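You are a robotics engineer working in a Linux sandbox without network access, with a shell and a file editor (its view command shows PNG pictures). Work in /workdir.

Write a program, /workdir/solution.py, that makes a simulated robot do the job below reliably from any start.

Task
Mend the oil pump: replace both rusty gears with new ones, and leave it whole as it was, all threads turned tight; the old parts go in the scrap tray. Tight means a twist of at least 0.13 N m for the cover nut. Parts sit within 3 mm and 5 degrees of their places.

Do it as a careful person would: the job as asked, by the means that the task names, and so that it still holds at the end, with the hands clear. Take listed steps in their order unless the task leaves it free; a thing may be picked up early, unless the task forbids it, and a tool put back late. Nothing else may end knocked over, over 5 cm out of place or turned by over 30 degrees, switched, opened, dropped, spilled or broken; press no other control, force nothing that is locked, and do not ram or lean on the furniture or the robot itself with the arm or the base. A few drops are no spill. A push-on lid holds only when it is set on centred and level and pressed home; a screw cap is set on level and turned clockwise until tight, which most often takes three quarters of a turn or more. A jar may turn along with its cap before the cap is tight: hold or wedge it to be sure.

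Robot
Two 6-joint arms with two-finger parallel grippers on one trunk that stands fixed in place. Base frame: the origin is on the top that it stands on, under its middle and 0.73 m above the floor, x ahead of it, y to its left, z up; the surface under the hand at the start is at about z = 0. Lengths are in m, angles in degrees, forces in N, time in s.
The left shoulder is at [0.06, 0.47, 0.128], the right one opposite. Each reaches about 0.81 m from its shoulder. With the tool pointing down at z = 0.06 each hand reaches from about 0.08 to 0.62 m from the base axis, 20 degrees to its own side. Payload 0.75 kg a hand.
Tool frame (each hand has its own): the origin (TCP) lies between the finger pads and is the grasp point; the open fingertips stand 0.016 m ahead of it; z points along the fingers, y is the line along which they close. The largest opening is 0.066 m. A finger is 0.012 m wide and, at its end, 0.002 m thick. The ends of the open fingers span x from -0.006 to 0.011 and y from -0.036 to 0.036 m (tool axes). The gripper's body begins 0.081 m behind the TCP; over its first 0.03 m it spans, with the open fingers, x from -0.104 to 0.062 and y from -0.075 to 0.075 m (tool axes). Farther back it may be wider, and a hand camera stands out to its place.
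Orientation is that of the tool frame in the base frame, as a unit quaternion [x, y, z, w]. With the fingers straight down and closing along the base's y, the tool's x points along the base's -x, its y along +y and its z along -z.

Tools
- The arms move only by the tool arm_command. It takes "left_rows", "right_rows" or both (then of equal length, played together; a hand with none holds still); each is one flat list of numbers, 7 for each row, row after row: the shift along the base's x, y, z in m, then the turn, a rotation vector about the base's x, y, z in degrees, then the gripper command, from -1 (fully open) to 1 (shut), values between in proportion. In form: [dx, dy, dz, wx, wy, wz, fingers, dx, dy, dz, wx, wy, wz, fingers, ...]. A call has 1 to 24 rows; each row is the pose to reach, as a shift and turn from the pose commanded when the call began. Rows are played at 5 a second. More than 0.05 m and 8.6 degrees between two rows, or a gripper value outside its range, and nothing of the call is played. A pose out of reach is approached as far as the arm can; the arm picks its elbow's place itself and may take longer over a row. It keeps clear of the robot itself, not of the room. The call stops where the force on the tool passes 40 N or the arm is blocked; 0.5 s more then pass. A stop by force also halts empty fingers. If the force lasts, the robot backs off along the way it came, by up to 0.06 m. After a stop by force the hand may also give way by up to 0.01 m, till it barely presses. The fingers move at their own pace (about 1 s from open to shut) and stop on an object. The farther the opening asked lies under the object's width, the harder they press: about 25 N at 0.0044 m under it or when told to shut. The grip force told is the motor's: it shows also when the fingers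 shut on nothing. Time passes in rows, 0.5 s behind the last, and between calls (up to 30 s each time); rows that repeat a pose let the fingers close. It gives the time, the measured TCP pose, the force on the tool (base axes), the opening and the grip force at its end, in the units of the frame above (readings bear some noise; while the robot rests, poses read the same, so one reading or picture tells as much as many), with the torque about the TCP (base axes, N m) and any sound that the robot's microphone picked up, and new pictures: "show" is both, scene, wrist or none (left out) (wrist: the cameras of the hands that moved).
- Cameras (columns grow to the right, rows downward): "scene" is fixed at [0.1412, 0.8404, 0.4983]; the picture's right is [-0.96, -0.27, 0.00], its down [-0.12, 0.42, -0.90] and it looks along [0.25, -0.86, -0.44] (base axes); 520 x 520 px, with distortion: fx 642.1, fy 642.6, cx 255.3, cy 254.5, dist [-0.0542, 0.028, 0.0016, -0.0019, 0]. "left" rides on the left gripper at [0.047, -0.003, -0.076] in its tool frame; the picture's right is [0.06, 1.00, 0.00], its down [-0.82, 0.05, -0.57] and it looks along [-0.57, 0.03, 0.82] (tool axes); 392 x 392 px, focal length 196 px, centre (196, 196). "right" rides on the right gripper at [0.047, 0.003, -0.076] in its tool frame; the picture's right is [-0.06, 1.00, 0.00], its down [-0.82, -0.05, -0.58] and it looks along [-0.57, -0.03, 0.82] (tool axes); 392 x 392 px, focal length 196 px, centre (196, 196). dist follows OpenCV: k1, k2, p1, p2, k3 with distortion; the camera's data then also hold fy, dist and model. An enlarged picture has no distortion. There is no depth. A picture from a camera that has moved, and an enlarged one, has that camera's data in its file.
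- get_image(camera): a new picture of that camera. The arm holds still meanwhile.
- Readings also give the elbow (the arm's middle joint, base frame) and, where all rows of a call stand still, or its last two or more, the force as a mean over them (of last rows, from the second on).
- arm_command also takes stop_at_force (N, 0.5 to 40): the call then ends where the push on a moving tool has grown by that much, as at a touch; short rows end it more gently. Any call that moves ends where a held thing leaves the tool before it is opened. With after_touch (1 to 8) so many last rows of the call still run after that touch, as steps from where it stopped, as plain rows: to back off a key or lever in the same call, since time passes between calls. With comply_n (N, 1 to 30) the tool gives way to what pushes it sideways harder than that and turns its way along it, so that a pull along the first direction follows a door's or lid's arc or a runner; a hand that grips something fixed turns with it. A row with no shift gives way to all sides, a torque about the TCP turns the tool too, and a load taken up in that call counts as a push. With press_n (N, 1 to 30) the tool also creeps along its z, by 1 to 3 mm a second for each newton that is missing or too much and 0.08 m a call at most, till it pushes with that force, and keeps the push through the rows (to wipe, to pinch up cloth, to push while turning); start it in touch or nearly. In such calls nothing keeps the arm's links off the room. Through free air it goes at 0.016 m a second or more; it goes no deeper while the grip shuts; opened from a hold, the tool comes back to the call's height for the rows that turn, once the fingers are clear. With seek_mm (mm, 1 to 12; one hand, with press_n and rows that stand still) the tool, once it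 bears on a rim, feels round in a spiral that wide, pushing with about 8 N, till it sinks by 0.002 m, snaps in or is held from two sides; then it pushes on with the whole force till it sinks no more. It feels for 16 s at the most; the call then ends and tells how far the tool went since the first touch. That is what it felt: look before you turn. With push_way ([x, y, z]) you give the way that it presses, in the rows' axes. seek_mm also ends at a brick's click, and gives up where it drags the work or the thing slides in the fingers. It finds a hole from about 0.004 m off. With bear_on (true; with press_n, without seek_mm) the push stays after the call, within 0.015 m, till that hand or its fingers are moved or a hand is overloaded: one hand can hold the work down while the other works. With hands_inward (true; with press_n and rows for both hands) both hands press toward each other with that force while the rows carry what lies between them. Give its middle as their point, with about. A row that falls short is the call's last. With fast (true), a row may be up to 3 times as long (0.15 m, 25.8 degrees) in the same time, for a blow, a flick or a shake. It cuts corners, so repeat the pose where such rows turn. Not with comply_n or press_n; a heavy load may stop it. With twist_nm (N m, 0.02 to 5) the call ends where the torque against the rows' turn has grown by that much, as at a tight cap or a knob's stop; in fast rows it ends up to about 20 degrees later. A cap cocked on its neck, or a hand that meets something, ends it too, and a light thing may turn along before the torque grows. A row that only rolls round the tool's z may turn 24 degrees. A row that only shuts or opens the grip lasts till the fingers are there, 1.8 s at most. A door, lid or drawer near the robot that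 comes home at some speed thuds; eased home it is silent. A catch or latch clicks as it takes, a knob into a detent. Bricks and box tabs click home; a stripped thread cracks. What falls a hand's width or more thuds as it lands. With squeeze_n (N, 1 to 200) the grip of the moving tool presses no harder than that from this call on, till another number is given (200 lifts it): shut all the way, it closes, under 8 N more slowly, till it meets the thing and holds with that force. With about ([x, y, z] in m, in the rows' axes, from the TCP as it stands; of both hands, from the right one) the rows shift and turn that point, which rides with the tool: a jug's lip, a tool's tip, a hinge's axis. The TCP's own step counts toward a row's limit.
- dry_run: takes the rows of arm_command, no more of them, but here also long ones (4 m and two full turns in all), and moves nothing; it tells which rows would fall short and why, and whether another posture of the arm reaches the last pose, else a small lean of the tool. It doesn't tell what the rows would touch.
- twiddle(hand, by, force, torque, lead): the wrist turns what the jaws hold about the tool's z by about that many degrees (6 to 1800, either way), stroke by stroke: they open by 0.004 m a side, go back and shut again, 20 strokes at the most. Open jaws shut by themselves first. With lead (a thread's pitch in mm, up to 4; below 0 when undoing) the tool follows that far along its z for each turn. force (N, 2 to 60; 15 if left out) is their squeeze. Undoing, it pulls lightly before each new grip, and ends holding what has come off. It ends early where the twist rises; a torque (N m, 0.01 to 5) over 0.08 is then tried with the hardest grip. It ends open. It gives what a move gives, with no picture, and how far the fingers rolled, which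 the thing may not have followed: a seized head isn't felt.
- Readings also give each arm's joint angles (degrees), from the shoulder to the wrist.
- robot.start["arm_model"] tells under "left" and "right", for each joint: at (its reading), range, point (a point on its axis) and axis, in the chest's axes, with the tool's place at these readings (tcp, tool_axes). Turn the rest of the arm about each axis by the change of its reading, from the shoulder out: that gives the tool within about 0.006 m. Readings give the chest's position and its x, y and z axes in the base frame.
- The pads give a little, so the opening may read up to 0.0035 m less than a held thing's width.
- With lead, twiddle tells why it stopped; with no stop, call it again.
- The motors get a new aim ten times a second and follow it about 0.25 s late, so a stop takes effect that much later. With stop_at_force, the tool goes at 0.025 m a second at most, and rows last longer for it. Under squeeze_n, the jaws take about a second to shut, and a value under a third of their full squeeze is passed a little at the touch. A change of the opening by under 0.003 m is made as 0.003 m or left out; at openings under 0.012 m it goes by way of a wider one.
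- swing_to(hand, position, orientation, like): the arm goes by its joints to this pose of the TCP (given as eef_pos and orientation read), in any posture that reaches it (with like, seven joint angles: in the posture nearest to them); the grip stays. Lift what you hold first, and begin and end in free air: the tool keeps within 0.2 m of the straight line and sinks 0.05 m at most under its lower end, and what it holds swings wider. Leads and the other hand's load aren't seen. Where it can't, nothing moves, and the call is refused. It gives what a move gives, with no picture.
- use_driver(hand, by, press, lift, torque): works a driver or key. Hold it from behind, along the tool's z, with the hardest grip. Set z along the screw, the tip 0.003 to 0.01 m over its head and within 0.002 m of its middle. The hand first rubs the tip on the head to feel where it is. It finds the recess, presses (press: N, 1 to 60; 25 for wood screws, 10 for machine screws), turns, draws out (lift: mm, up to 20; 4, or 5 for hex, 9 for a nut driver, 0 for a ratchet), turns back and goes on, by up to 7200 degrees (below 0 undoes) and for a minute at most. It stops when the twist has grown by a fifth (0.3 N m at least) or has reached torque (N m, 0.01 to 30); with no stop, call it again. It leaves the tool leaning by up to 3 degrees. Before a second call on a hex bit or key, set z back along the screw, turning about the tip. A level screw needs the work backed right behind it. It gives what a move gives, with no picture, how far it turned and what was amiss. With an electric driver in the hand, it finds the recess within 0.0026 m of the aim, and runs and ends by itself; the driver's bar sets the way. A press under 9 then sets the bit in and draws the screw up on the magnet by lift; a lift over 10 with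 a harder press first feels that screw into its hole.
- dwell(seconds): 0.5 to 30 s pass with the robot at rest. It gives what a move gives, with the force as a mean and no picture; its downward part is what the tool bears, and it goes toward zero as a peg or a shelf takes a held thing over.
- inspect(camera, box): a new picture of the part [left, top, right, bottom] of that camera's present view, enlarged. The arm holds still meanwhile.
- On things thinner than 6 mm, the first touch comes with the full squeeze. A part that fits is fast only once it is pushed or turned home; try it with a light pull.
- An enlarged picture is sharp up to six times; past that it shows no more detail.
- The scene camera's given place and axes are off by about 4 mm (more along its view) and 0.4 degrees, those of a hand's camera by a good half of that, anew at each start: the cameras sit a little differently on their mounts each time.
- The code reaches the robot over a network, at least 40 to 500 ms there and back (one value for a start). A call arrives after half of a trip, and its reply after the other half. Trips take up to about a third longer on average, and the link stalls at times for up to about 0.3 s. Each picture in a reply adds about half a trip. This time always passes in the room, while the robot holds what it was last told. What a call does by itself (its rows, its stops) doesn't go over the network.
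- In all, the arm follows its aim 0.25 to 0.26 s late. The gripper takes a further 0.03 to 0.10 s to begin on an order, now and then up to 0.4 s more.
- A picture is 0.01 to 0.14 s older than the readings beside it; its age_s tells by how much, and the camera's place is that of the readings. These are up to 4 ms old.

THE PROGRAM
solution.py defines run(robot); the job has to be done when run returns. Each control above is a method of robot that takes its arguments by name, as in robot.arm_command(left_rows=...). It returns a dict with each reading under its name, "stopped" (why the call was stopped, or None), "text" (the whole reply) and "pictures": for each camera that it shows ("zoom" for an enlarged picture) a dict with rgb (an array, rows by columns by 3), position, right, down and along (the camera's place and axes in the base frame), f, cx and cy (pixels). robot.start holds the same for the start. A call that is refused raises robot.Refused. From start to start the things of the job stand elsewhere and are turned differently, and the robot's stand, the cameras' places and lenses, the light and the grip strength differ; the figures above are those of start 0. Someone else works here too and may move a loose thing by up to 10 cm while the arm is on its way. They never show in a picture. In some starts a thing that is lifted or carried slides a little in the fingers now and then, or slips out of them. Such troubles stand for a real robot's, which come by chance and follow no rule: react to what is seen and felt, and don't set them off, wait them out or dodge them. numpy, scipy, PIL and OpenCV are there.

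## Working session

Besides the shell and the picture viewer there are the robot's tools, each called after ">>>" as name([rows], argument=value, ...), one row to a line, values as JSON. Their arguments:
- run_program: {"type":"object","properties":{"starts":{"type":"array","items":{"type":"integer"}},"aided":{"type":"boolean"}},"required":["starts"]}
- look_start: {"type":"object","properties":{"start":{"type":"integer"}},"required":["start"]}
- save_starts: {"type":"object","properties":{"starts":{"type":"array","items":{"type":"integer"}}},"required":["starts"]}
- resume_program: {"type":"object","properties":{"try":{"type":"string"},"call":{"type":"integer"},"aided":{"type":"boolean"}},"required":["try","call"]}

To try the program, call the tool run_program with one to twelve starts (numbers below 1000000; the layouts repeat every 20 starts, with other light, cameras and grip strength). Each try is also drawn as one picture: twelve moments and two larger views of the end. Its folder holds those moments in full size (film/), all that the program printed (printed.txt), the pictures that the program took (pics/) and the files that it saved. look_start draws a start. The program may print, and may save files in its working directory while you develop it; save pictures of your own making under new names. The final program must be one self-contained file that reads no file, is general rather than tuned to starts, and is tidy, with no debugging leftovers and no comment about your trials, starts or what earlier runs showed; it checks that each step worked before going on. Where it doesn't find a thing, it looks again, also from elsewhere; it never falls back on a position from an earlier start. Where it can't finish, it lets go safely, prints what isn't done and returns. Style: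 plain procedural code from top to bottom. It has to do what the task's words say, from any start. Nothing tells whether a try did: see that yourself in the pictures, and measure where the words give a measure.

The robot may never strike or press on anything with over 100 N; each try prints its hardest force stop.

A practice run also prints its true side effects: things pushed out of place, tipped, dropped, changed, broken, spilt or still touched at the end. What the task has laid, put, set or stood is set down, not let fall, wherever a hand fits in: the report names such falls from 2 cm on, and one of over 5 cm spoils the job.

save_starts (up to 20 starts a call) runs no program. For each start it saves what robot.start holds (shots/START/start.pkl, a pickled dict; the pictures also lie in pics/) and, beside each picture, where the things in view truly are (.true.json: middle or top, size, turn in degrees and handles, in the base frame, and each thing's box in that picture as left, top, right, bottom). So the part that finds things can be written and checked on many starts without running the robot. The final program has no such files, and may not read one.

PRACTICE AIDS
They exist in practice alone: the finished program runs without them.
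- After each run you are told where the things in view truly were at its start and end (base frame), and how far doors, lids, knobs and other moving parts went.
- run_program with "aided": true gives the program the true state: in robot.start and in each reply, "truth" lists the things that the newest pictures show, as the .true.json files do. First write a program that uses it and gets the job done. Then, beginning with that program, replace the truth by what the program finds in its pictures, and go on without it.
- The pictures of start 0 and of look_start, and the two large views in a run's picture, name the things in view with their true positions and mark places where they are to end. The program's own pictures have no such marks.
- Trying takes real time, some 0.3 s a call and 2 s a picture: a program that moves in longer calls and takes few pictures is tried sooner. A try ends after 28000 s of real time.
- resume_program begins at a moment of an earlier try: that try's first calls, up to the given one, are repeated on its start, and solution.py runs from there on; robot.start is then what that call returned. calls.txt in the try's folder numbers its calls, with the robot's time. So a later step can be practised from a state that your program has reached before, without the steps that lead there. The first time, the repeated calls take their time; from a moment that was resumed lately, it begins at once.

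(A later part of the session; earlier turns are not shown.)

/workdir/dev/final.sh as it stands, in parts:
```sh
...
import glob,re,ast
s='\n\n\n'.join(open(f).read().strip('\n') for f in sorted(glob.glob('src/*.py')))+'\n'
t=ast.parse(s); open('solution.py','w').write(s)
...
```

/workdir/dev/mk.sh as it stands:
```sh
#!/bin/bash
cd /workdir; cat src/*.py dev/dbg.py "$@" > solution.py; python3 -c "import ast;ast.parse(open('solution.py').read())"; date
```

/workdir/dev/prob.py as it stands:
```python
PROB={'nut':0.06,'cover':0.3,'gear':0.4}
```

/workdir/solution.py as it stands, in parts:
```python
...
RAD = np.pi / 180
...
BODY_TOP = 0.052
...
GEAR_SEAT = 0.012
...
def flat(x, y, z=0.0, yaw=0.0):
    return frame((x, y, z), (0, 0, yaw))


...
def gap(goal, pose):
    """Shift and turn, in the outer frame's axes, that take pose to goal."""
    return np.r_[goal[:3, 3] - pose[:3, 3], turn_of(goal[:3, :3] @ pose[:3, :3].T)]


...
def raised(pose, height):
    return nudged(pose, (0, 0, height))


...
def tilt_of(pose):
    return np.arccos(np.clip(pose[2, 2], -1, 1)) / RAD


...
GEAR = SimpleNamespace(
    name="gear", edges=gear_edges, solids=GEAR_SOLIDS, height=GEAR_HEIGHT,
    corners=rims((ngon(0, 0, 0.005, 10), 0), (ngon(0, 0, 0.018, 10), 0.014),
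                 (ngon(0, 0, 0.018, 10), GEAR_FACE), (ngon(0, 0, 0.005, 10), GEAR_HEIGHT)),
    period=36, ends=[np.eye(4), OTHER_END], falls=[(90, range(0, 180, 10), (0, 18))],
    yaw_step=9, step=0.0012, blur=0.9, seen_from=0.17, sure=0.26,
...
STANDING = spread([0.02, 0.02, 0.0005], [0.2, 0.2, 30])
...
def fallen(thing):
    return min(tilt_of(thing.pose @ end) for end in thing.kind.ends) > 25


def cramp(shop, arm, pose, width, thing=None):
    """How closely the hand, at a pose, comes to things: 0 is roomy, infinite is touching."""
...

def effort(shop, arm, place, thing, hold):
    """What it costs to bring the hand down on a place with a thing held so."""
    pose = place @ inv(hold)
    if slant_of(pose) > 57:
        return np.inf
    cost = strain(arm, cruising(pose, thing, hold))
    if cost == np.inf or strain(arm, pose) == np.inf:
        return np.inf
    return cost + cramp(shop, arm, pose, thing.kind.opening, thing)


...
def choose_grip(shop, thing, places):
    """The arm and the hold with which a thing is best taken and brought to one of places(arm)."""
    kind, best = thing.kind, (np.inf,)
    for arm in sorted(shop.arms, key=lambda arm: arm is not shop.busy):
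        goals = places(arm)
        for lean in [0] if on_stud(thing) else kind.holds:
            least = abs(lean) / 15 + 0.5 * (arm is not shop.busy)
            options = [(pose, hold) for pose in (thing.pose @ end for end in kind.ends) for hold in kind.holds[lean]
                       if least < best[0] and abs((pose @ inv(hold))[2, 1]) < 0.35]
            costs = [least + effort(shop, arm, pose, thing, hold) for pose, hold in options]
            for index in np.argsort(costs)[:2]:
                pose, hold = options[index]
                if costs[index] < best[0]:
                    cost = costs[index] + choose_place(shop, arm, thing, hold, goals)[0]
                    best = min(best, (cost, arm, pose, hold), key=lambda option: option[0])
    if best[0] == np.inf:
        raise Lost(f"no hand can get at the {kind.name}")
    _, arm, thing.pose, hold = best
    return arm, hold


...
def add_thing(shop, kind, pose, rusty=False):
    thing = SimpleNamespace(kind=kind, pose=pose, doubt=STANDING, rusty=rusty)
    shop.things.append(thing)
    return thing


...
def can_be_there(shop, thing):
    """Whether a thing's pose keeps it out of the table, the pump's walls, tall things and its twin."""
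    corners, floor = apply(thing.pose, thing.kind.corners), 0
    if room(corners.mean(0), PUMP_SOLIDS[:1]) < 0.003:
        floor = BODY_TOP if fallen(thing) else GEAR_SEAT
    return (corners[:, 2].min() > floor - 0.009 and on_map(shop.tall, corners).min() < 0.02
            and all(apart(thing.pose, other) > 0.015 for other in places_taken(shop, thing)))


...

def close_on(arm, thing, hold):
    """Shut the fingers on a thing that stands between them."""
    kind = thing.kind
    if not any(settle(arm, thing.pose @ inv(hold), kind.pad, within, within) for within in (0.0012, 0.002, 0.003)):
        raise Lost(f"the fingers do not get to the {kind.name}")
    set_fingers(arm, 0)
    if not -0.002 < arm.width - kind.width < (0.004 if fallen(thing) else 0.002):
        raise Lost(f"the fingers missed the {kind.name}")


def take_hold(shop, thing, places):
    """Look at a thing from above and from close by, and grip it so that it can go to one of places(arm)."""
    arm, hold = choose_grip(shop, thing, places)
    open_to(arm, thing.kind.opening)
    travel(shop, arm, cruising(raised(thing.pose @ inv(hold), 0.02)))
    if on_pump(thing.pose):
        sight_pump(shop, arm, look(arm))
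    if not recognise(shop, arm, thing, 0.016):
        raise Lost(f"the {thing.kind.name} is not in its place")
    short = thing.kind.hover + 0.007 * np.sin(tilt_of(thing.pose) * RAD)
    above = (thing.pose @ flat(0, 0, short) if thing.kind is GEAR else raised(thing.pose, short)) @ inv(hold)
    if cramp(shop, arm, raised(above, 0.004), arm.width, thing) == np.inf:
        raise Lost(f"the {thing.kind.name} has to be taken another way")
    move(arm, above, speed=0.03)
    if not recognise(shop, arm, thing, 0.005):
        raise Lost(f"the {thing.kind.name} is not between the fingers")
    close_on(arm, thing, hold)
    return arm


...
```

```bash
cd /workdir && cp -r src old/src8 && python3 - <<'P'
import glob
F={p:open(p).read() for p in glob.glob('src/*.py')}
def sub(a,b,n=1):
    ps=[p for p in F if a in F[p]]; assert sum(F[p].count(a) for p in ps)==n,(a,ps)
    for p in ps: F[p]=F[p].replace(a,b)
sub("floor = BODY_TOP if fallen(thing) else GEAR_SEAT","floor = GEAR_SEAT if thing.kind is GEAR and not fallen(thing) else BODY_TOP")
sub('''def effort(shop''','''def hovering(kind, place, hold):
    """Where the hand pauses for a last look at a thing; a gear is approached along its shaft."""
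    short = kind.hover + 0.007 * np.sin(tilt_of(place) * RAD)
    return (place @ flat(0, 0, short) if kind is GEAR else raised(place, short)) @ inv(hold)


def effort(shop''')
sub('''    return cost + cramp(shop, arm, pose, thing.kind.opening, thing)
''','''    stops = pose, hovering(thing.kind, place, hold)
    return cost + max(cramp(shop, arm, stop, thing.kind.opening, thing) for stop in stops)


def failures(thing, pose):
    """How often the hand has failed to grip a thing from about this pose."""
    return sum(norm(gap(pose, tried) * [1000, 1000, 1000, 1, 1, 1]) < 12 for tried in thing.tries)
''')
sub('''            costs = [least + effort(shop, arm, pose, thing, hold) for pose, hold in options]
''','''            costs = [least + effort(shop, arm, pose, thing, hold) + 3 * failures(thing, pose @ inv(hold))
                     for pose, hold in options]
''')
sub('''    short = thing.kind.hover + 0.007 * np.sin(tilt_of(thing.pose) * RAD)
    above = (thing.pose @ flat(0, 0, short) if thing.kind is GEAR else raised(thing.pose, short)) @ inv(hold)
''','''    above = hovering(thing.kind, thing.pose, hold)
''')
sub('''    arm, hold = choose_grip(shop, thing, places)
''','''    arm, hold = choose_grip(shop, thing, places)
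    thing.tries.append(thing.pose @ inv(hold))
''')
sub('''    close_on(arm, thing, hold)
    return arm
''','''    close_on(arm, thing, hold)
    thing.tries.clear()
    return arm
''')
sub("doubt=STANDING, rusty=rusty)","doubt=STANDING, rusty=rusty, tries=[])")
for p in F: open(p,'w').write(F[p])
P
dev/final.sh; echo "PROB={'nut':0.0,'cover':0.3,'gear':0.4}" > dev/prob.py; cp solution.py old/clean9.py; dev/mk.sh dev/full.py dev/inject.py dev/prob.py
```

```text
unused ['run']
long []
1710 lines
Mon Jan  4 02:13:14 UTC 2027
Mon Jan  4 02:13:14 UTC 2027
```

>>> run_program(starts=[143,150,154,155,156,157], aided=true)

```text
start 143: the program ran to its end; ended at 794 s after 407 calls; force stops 0; side effects: none; picture: runs/025_start143/film.png
truly, at the start (base frame, m): bright gear middle [0.226, -0.163, 0.027], turned -169.0 degrees; bright gear middle [0.173, -0.262, 0.027], turned -69.0 degrees; pump cover middle [0.274, -0.036, 0.059], turned -98.0 degrees; cover nut middle [0.281, 0.013, 0.072], turned -98.0 degrees; cover nut middle [0.267, -0.084, 0.072], turned -98.0 degrees; rusty gear middle [0.276, -0.02, 0.039], turned -98.0 degrees; rusty gear middle [0.272, -0.051, 0.039], turned -80.0 degrees; w scrap top [0.331, 0.229, 0.004], turned -98.0 degrees; leaflet middle [0.511, -0.043, 0.133], turned -89.0 degrees; scrap tray middle [0.331, 0.229, 0.018], turned -98.0 degrees; gear board middle [0.259, -0.286, 0.01], turned -98.0 degrees
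truly, at the end (base frame, m): bright gear middle [0.216, -0.206, 0.018], turned 167.0 degrees; bright gear middle [0.173, -0.262, 0.027], turned -69.0 degrees; pump cover middle [0.123, -0.159, 0.007], turned -98.0 degrees; cover nut middle [0.183, 0.022, 0.006], turned -165.0 degrees; cover nut middle [-0.117, -0.205, 0.006], turned 26.0 degrees; rusty gear middle [0.313, 0.202, 0.031], turned 173.0 degrees; rusty gear middle [0.348, 0.259, 0.031], turned -53.0 degrees; w scrap top [0.331, 0.229, 0.004], turned -98.0 degrees; gear board middle [0.259, -0.286, 0.01], turned -98.0 degrees; scrap tray middle [0.331, 0.229, 0.018], turned -98.0 degrees; leaflet middle [0.511, -0.043, 0.133], turned -89.0 degrees
Trying again: the cover slipped out of the fingers.
Trying again: the gear slipped out of the fingers.
Trying again: the gear is not in its place.
Trying again: no hand can get at the gear.
Trying again: no hand can get at the gear.
Trying again: no hand can get at the gear.
Trying again: no hand can get at the gear.
Trying again: no hand can get at the gear.
Trying again: no hand can get at the gear.
Trying again: no hand can get at the gear.
Trying again: the gear has to be taken another way.
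Trying again: no hand can get at the gear.
Stopped: every try with the gear has failed. Not done: fit a new gear; fit a new gear; put the cover back; tighten a cover nut; tighten a cover nut.
t 794.0 calls 408

start 150: the program ran to its end; ended at 2024 s after 920 calls; force stops 4, the hardest at 59 N; side effects: none; picture: runs/025_start150/film.png
truly, at the start (base frame, m): bright gear middle [0.142, -0.356, 0.027], turned -48.0 degrees; bright gear middle [0.183, -0.204, 0.027], turned -119.0 degrees; pump cover middle [0.209, -0.062, 0.059], turned -88.0 degrees; cover nut middle [0.208, -0.013, 0.072], turned -88.0 degrees; cover nut middle [0.211, -0.111, 0.072], turned -88.0 degrees; rusty gear middle [0.209, -0.047, 0.039], turned -88.0 degrees; rusty gear middle [0.21, -0.078, 0.039], turned -70.0 degrees; w scrap top [0.222, 0.208, 0.004], turned -88.0 degrees; gear board middle [0.236, -0.312, 0.01], turned -88.0 degrees; leaflet middle [0.476, -0.164, 0.133], turned -103.0 degrees; scrap tray middle [0.222, 0.208, 0.018], turned -88.0 degrees
truly, at the end (base frame, m): bright gear middle [0.209, -0.047, 0.039], turned -54.0 degrees; pump cover middle [0.209, -0.062, 0.059], turned -89.0 degrees; cover nut middle [0.208, -0.013, 0.072], turned -95.0 degrees; cover nut middle [0.211, -0.111, 0.072], turned -95.0 degrees; rusty gear middle [0.235, 0.182, 0.031], turned -90.0 degrees; rusty gear middle [0.227, 0.241, 0.031], turned 20.0 degrees; w scrap top [0.222, 0.208, 0.004], turned -88.0 degrees; gear board middle [0.237, -0.311, 0.01], turned -88.0 degrees; scrap tray middle [0.222, 0.208, 0.018], turned -88.0 degrees; leaflet middle [0.476, -0.164, 0.133], turned -103.0 degrees
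Trying again: the cover slipped out of the fingers.
Trying again: the gear slipped out of the fingers.
Trying again: the gear slipped out of the fingers.
Trying again: no hand can get at the gear.
Trying again: the fingers do not get to the gear.
Trying again: the gear slipped out of the fingers.
Trying again: the cover slipped out of the fingers.
The pump is mended.
t 2023.6 calls 921

start 154: the program ran to its end; ended at 1428 s after 712 calls; force stops 0; side effects: none; picture: runs/025_start154/film.png
truly, at the start (base frame, m): bright gear middle [0.135, -0.278, 0.027], turned -115.0 degrees; bright gear middle [0.144, -0.13, 0.027], turned 23.0 degrees; pump cover middle [0.226, 0.024, 0.059], turned -93.0 degrees; cover nut middle [0.228, 0.073, 0.072], turned -93.0 degrees; cover nut middle [0.224, -0.025, 0.072], turned -93.0 degrees; w scrap top [0.258, 0.293, 0.004], turned -93.0 degrees; leaflet middle [0.464, -0.089, 0.133], turned -102.0 degrees; gear board middle [0.235, -0.226, 0.01], turned -93.0 degrees; scrap tray middle [0.258, 0.293, 0.018], turned -93.0 degrees
truly, at the end (base frame, m): pump cover middle [0.226, 0.024, 0.059], turned -93.0 degrees; cover nut middle [0.228, 0.073, 0.072], turned -99.0 degrees; cover nut middle [0.224, -0.025, 0.072], turned -98.0 degrees; rusty gear middle [0.267, 0.27, 0.031], turned -92.0 degrees; rusty gear middle [0.269, 0.326, 0.031], turned 23.0 degrees; w scrap top [0.258, 0.293, 0.004], turned -93.0 degrees; scrap tray middle [0.258, 0.293, 0.018], turned -93.0 degrees; gear board middle [0.235, -0.226, 0.01], turned -93.0 degrees; leaflet middle [0.464, -0.089, 0.133], turned -102.0 degrees
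Trying again: the gear slipped out of the fingers.
Trying again: the gear slipped out of the fingers.
Trying again: the gear slipped out of the fingers.
The pump is mended.
t 1427.5 calls 713

start 155: the program ran to its end; ended at 1147 s after 677 calls; force stops 0; side effects: none; picture: runs/025_start155/film.png
truly, at the start (base frame, m): bright gear middle [0.184, -0.249, 0.027], turned 123.0 degrees; bright gear middle [0.239, -0.342, 0.027], turned 0.0 degrees; pump cover middle [0.255, 0.03, 0.059], turned -84.0 degrees; cover nut middle [0.249, 0.079, 0.072], turned -84.0 degrees; cover nut middle [0.26, -0.018, 0.072], turned -84.0 degrees; rusty gear middle [0.253, 0.046, 0.039], turned -84.0 degrees; rusty gear middle [0.257, 0.015, 0.039], turned -66.0 degrees; w scrap top [0.244, 0.301, 0.004], turned -84.0 degrees; gear board middle [0.303, -0.216, 0.01], turned -84.0 degrees; leaflet middle [0.529, 0.011, 0.133], turned -79.0 degrees; scrap tray middle [0.244, 0.301, 0.018], turned -84.0 degrees
truly, at the end (base frame, m): bright gear middle [0.253, 0.046, 0.039], turned -11.0 degrees; bright gear middle [0.257, 0.015, 0.039], turned -174.0 degrees; pump cover middle [0.255, 0.03, 0.059], turned -84.0 degrees; cover nut middle [0.249, 0.079, 0.072], turned -177.0 degrees; cover nut middle [0.26, -0.018, 0.072], turned -111.0 degrees; rusty gear middle [0.257, 0.275, 0.031], turned -83.0 degrees; rusty gear middle [0.251, 0.334, 0.031], turned -38.0 degrees; w scrap top [0.244, 0.301, 0.004], turned -84.0 degrees; scrap tray middle [0.244, 0.301, 0.018], turned -84.0 degrees; gear board middle [0.303, -0.216, 0.01], turned -84.0 degrees
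Trying again: the cover slipped out of the fingers.
Trying again: the gear slipped out of the fingers.
Trying again: the gear slipped out of the fingers.
Trying again: the nut is not between the fingers.
The pump is mended.
t 1146.9 calls 678

start 156: the program ran to its end; ended at 1513 s after 638 calls; force stops 0; side effects: none; picture: runs/025_start156/film.png
truly, at the start (base frame, m): bright gear middle [0.289, -0.025, 0.027], turned 129.0 degrees; pump cover middle [0.177, -0.01, 0.059], turned -79.0 degrees; cover nut middle [0.168, 0.038, 0.072], turned -79.0 degrees; cover nut middle [0.187, -0.058, 0.072], turned -79.0 degrees; w scrap top [0.144, 0.258, 0.004], turned -79.0 degrees; leaflet middle [0.458, 0.043, 0.133], turned -74.0 degrees; gear board middle [0.246, -0.252, 0.01], turned -79.0 degrees; scrap tray middle [0.144, 0.258, 0.018], turned -79.0 degrees
truly, at the end (base frame, m): bright gear middle [0.038, -0.078, 0.018], turned -69.0 degrees; bright gear middle [0.175, 0.005, 0.039], turned 101.0 degrees; pump cover middle [0.07, -0.222, 0.007], turned -79.0 degrees; cover nut middle [0.272, 0.056, 0.006], turned 101.0 degrees; cover nut middle [0.13, -0.148, 0.006], turned -138.0 degrees; rusty gear middle [0.153, 0.251, 0.031], turned 84.0 degrees; rusty gear middle [0.164, 0.337, 0.022], turned -103.0 degrees; w scrap top [0.139, 0.279, 0.004], turned -84.0 degrees; gear board middle [0.246, -0.252, 0.01], turned -79.0 degrees; scrap tray middle [0.139, 0.279, 0.018], turned -84.0 degrees
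Trying again: the gear slipped out of the fingers.
Trying again: the gear slipped out of the fingers.
Trying again: the gear slipped out of the fingers.
Trying again: the gear did not stay where it was set down.
Trying again: the gear slipped out of the fingers.
Trying again: the gear is not in its place.
Trying again: no hand can get at the gear.
Trying again: no hand can get at the gear.
Trying again: no hand can get at the gear.
Trying again: no hand can get at the gear.
Trying again: the gear is not in its place.
Trying again: no hand can get at the gear.
Trying again: the gear has to be taken another way.
Trying again: no hand can get at the gear.
Stopped: every try with the gear has failed. Not done: fit a new gear; put the cover back; tighten a cover nut; tighten a cover nut.
t 1512.8 calls 639

start 157: the program ran to its end; ended at 595 s after 320 calls; force stops 0; side effects: w rusty gear was dropped, not set down; picture: runs/025_start157/film.png
truly, at the start (base frame, m): bright gear middle [0.336, -0.172, 0.027], turned -34.0 degrees; bright gear middle [0.17, -0.204, 0.027], turned -33.0 degrees; pump cover middle [0.249, -0.043, 0.059], turned -76.0 degrees; cover nut middle [0.237, 0.004, 0.072], turned -76.0 degrees; cover nut middle [0.261, -0.091, 0.072], turned -76.0 degrees; rusty gear middle [0.246, -0.029, 0.039], turned -76.0 degrees; rusty gear middle [0.253, -0.058, 0.039], turned -58.0 degrees; w scrap top [0.203, 0.223, 0.004], turned -76.0 degrees; gear board middle [0.33, -0.281, 0.01], turned -76.0 degrees; leaflet middle [0.474, -0.001, 0.133], turned -80.0 degrees; scrap tray middle [0.203, 0.223, 0.018], turned -76.0 degrees
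truly, at the end (base frame, m): bright gear middle [0.336, -0.172, 0.027], turned -34.0 degrees; bright gear middle [0.17, -0.204, 0.027], turned -33.0 degrees; pump cover middle [0.079, -0.22, 0.007], turned -76.0 degrees; cover nut middle [0.125, 0.007, 0.006], turned -76.0 degrees; cover nut middle [0.15, -0.076, 0.006], turned -136.0 degrees; rusty gear middle [0.15, 0.119, 0.018], turned 162.0 degrees; rusty gear middle [0.253, -0.058, 0.039], turned -58.0 degrees; w scrap top [0.199, 0.239, 0.004], turned -82.0 degrees; gear board middle [0.33, -0.281, 0.01], turned -76.0 degrees; scrap tray middle [0.199, 0.239, 0.018], turned -82.0 degrees; leaflet middle [0.474, -0.001, 0.133], turned -80.0 degrees
Trying again: the cover slipped out of the fingers.
Trying again: the gear slipped out of the fingers.
Trying again: no hand can get at the gear.
Trying again: no hand can get at the gear.
Trying again: no hand can get at the gear.
Trying again: no hand can get at the gear.
Trying again: no hand can get at the gear.
Trying again: no hand can get at the gear.
Trying again: no hand can get at the gear.
Trying again: no hand can get at the gear.
Trying again: no hand can get at the gear.
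Stopped: every try with the gear has failed. Not done: scrap a rusty gear; scrap a rusty gear; fit a new gear; fit a new gear; put the cover back; tighten a cover nut; tighten a cover nut.
t 594.9 calls 321
```

```bash
cd /workdir && dev/final.sh >/dev/null; for d in runs/025_*; do echo $d; grep -E "INJECT|hunt |limit at" $d/notes.txt | grep -v arm_command | cut -c1-110; done
```

```text
runs/025_start143
#214 INJECT cover (53.6 -16.4 94.2 y-0.0 t0.8)
#225 t373 hunt cover(14.6 -90.0 7.3 y30.4 t11.9)ERR [ 1.7 -0.2  0.1] y-1 tilt 11 cpu 34.0
#260 INJECT gear (-43.9 -18.6 84.9 y-0.4 t1.1)
#272 t472 hunt gear(6.1 -154.0 0.5 y5.9 t0.2)ERR [1.5 0.8 0.5] y-0 tilt 0 cpu 31.5
#336 t589 hunt gear(204.9 -36.2 20.0 y-16.5 t90.8)ERR [1.6 0.1 1.6] y7 tilt 90 cpu 37.9
#347 t633 hunt gear(202.6 -35.7 17.2 y-11.0 t87.0)ERR [-0.6  0.6  0.6] y12 tilt 90 cpu 38.3
#386 t700 hunt gear(201.6 -35.4 16.4 y-11.0 t84.2)ERR [-1.6  0.7  1.1] y12 tilt 90 cpu 38.7
#403 t753 hunt gear(-37.5 -60.4 32.6 y-1.0 t91.5)ERR [-214.2    0.4   13.9] y-14 tilt 90 cpu 36.9
runs/025_start150
#200 INJECT cover (1.3 -0.9 94.7 y0.4 t0.4)
#264 INJECT gear (2.9 -3.1 84.5 y18.3 t1.3)
#277 t449 hunt gear(139.2 146.5 21.2 y31.8 t91.2)ERR [1.2 1.9 2.7] y-14 tilt 90 cpu 17.4
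#336 INJECT gear (141.1 -28.6 56.7 y5.8 t0.3)
#349 t578 hunt gear(-69.1 -60.9 17.4 y6.4 t89.1)ERR [-174.8  -60.3    0.9] y-13 tilt 90 cpu 39.0
#456 t1150 hunt gear(77.2 28.9 16.7 y19.7 t87.4)ERR [-1.8  3.   1. ] y1 tilt 90 cpu 520.9
# 461 STOPPED stopped in row 18 (right hand): the force on the tool passed its limit at 59 N (the readings are
# 463 STOPPED stopped in row 5 (right hand): the force on the tool passed its limit at 50 N (the readings are 
# 464 STOPPED stopped in row 4 (right hand): the force on the tool passed its limit at 53 N (the readings are 
# 466 STOPPED stopped in row 5 (right hand): the force on the tool passed its limit at 47 N (the readings are 
#497 t1309 hunt gear(81.7 31.3 18.5 y32.6 t91.1)ERR [2.4 6.1 1. ] y10 tilt 90 cpu 160.8
#587 INJECT gear (292.9 -72.6 66.3 y4.5 t0.7)
#614 t1503 hunt gear(300.3 -60.5 23.1 y11.5 t90.5)ERR [0.2 1.7 4.9] y6 tilt 90 cpu 74.8
#684 INJECT cover (153.9 -118.0 36.9 y0.5 t0.2)
runs/025_start154
#222 INJECT gear (-15.0 0.3 37.3 y0.2 t0.3)
#261 INJECT gear (13.8 1.2 76.7 y16.7 t0.7)
#273 t513 hunt gear(34.4 -16.6 59.7 y27.3 t89.9)ERR [1.1 1.5 0.8] y17 tilt 90 cpu 43.7
#347 INJECT gear (159.6 -75.2 33.5 y7.7 t0.4)
#378 t767 hunt gear(148.8 -60.6 19.4 y5.9 t92.9)ERR [ 2.4 -2.3  0. ] y-3 tilt 90 cpu 93.9
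runs/025_start155
#201 INJECT cover (-0.4 0.3 92.8 y0.1 t0.6)
#282 INJECT gear (267.9 -102.3 66.4 y27.5 t0.1)
#294 t473 hunt gear(280.1 -87.2 16.6 y29.9 t87.7)ERR [ 0.6  0.4 -0.4] y-1 tilt 90 cpu 37.8
#353 INJECT gear (367.1 -58.1 33.0 y11.8 t0.3)
#367 t610 hunt gear(396.7 -120.6 18.8 y9.5 t90.0)ERR [ 0.4 -3.7  0.8] y-15 tilt 90 cpu 38.1
#479 t797 hunt nut(120.8 -160.4 0.3 y-53.4 t0.3)ERR [-1.2 -0.8  0.3] y-0 tilt 0 cpu 18.8
runs/025_start156
#226 INJECT gear (-64.0 -0.1 90.4 y-0.2 t1.2)
#238 t415 hunt gear(-149.0 3.0 17.8 y-7.4 t88.6)ERR [-0.7  1.6  0.5] y3 tilt 90 cpu 29.0
#377 t649 hunt gear(-354.2 31.7 21.2 y-64.3 t89.0)ERR [-0.2  3.  -0.3] y-4 tilt 90 cpu 22.7
#427 INJECT gear (30.4 -108.5 92.4 y-1.5 t0.8)
#440 t755 hunt gear(42.7 -176.8 21.8 y16.1 t90.4)ERR [-2.3 -0.8  3.7] y6 tilt 90 cpu 66.4
#456 t823 hunt gear(39.4 -177.9 18.5 y-3.8 t90.7)ERR [-5.9 -2.   0.1] y-14 tilt 90 cpu 34.1
#484 t943 hunt gear(40.0 -178.0 19.0 y-15.0 t89.0)ERR [-4.7 -1.9  1.5] y11 tilt 90 cpu 92.7
#506 t1041 hunt gear(38.9 -177.4 17.5 y-15.5 t88.4)ERR [-5.6 -1.3  0.2] y11 tilt 90 cpu 90.2
#562 t1276 hunt gear(41.1 -178.7 21.7 y-14.8 t89.3)ERR [-3.6 -2.7  4. ] y11 tilt 90 cpu 209.4
#603 t1445 hunt gear(43.9 -181.7 18.5 y-13.4 t90.8)ERR [-0.9 -5.7  0.1] y13 tilt 90 cpu 155.3
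runs/025_start157
#181 INJECT cover (0.1 -0.3 93.9 y0.1 t0.4)
#230 INJECT gear (-52.9 -3.3 91.8 y0.8 t1.5)
#267 t504 hunt gear(-159.4 -71.3 18.7 y-6.6 t91.4)ERR [-1.1 -0.1  0. ] y7 tilt 90 cpu 112.9
#276 t540 hunt gear(-159.2 -70.9 18.9 y-7.2 t90.0)ERR [-0.9  0.5  0.9] y7 tilt 90 cpu 16.9
```

```bash
cd /workdir && ls && wc -l src/*.py solution.py && cat dev/final.sh dev/mk.sh
```

```text
dev
old
pics
runs
shots
solution.py
src
start0
tmp
   141 src/10_base.py
    91 src/20_shapes.py
   201 src/30_models.py
   144 src/40_fit.py
   270 src/50_arm.py
   200 src/60_look.py
   181 src/70_plan.py
   482 src/80_work.py
  1710 solution.py
  3420 total
#!/bin/bash
cd /workdir; python3 - <<'P'
import glob,re,ast
s='\n\n\n'.join(open(f).read().strip('\n') for f in sorted(glob.glob('src/*.py')))+'\n'
t=ast.parse(s); open('solution.py','w').write(s)
names=[n.name for n in t.body if isinstance(n,(ast.FunctionDef,ast.ClassDef))]+[x.id for n in t.body if isinstance(n,ast.Assign) for tg in n.targets for x in ast.walk(tg) if isinstance(x,ast.Name)]
print('unused',[n for n in names if len(re.findall(r'\b%s\b'%n,s))<2]); print('long',[(i+1,len(l)) for i,l in enumerate(s.split('\n')) if len(l)>120]); print(s.count('\n'),'lines')
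import builtins
known=set(names)|set(dir(builtins))|{a.asname or a.name for n in t.body if isinstance(n,(ast.Import,ast.ImportFrom)) for a in n.names}
for f in t.body:
    if isinstance(f,ast.FunctionDef):
        st={x.id for x in ast.walk(f) if isinstance(x,ast.Name) and isinstance(x.ctx,ast.Store)}|{x.arg for x in ast.walk(f) if isinstance(x,ast.arg)}|{x.name for x in ast.walk(f) if isinstance(x,(ast.ExceptHandler,ast.FunctionDef)) and x is not f and x.name}
        ld={x.id for x in ast.walk(f) if isinstance(x,ast.Name) and isinstance(x.ctx,ast.Load)}
        for tag,v in (('undefined',ld-st-known),('unused',st-ld-{'_','eye'}),('shadows',st&set(names))):
            if v: print(f.name,tag,v)
P
date
#!/bin/bash
cd /workdir; cat src/*.py dev/dbg.py "$@" > solution.py; python3 -c "import ast;ast.parse(open('solution.py').read())"; date
```

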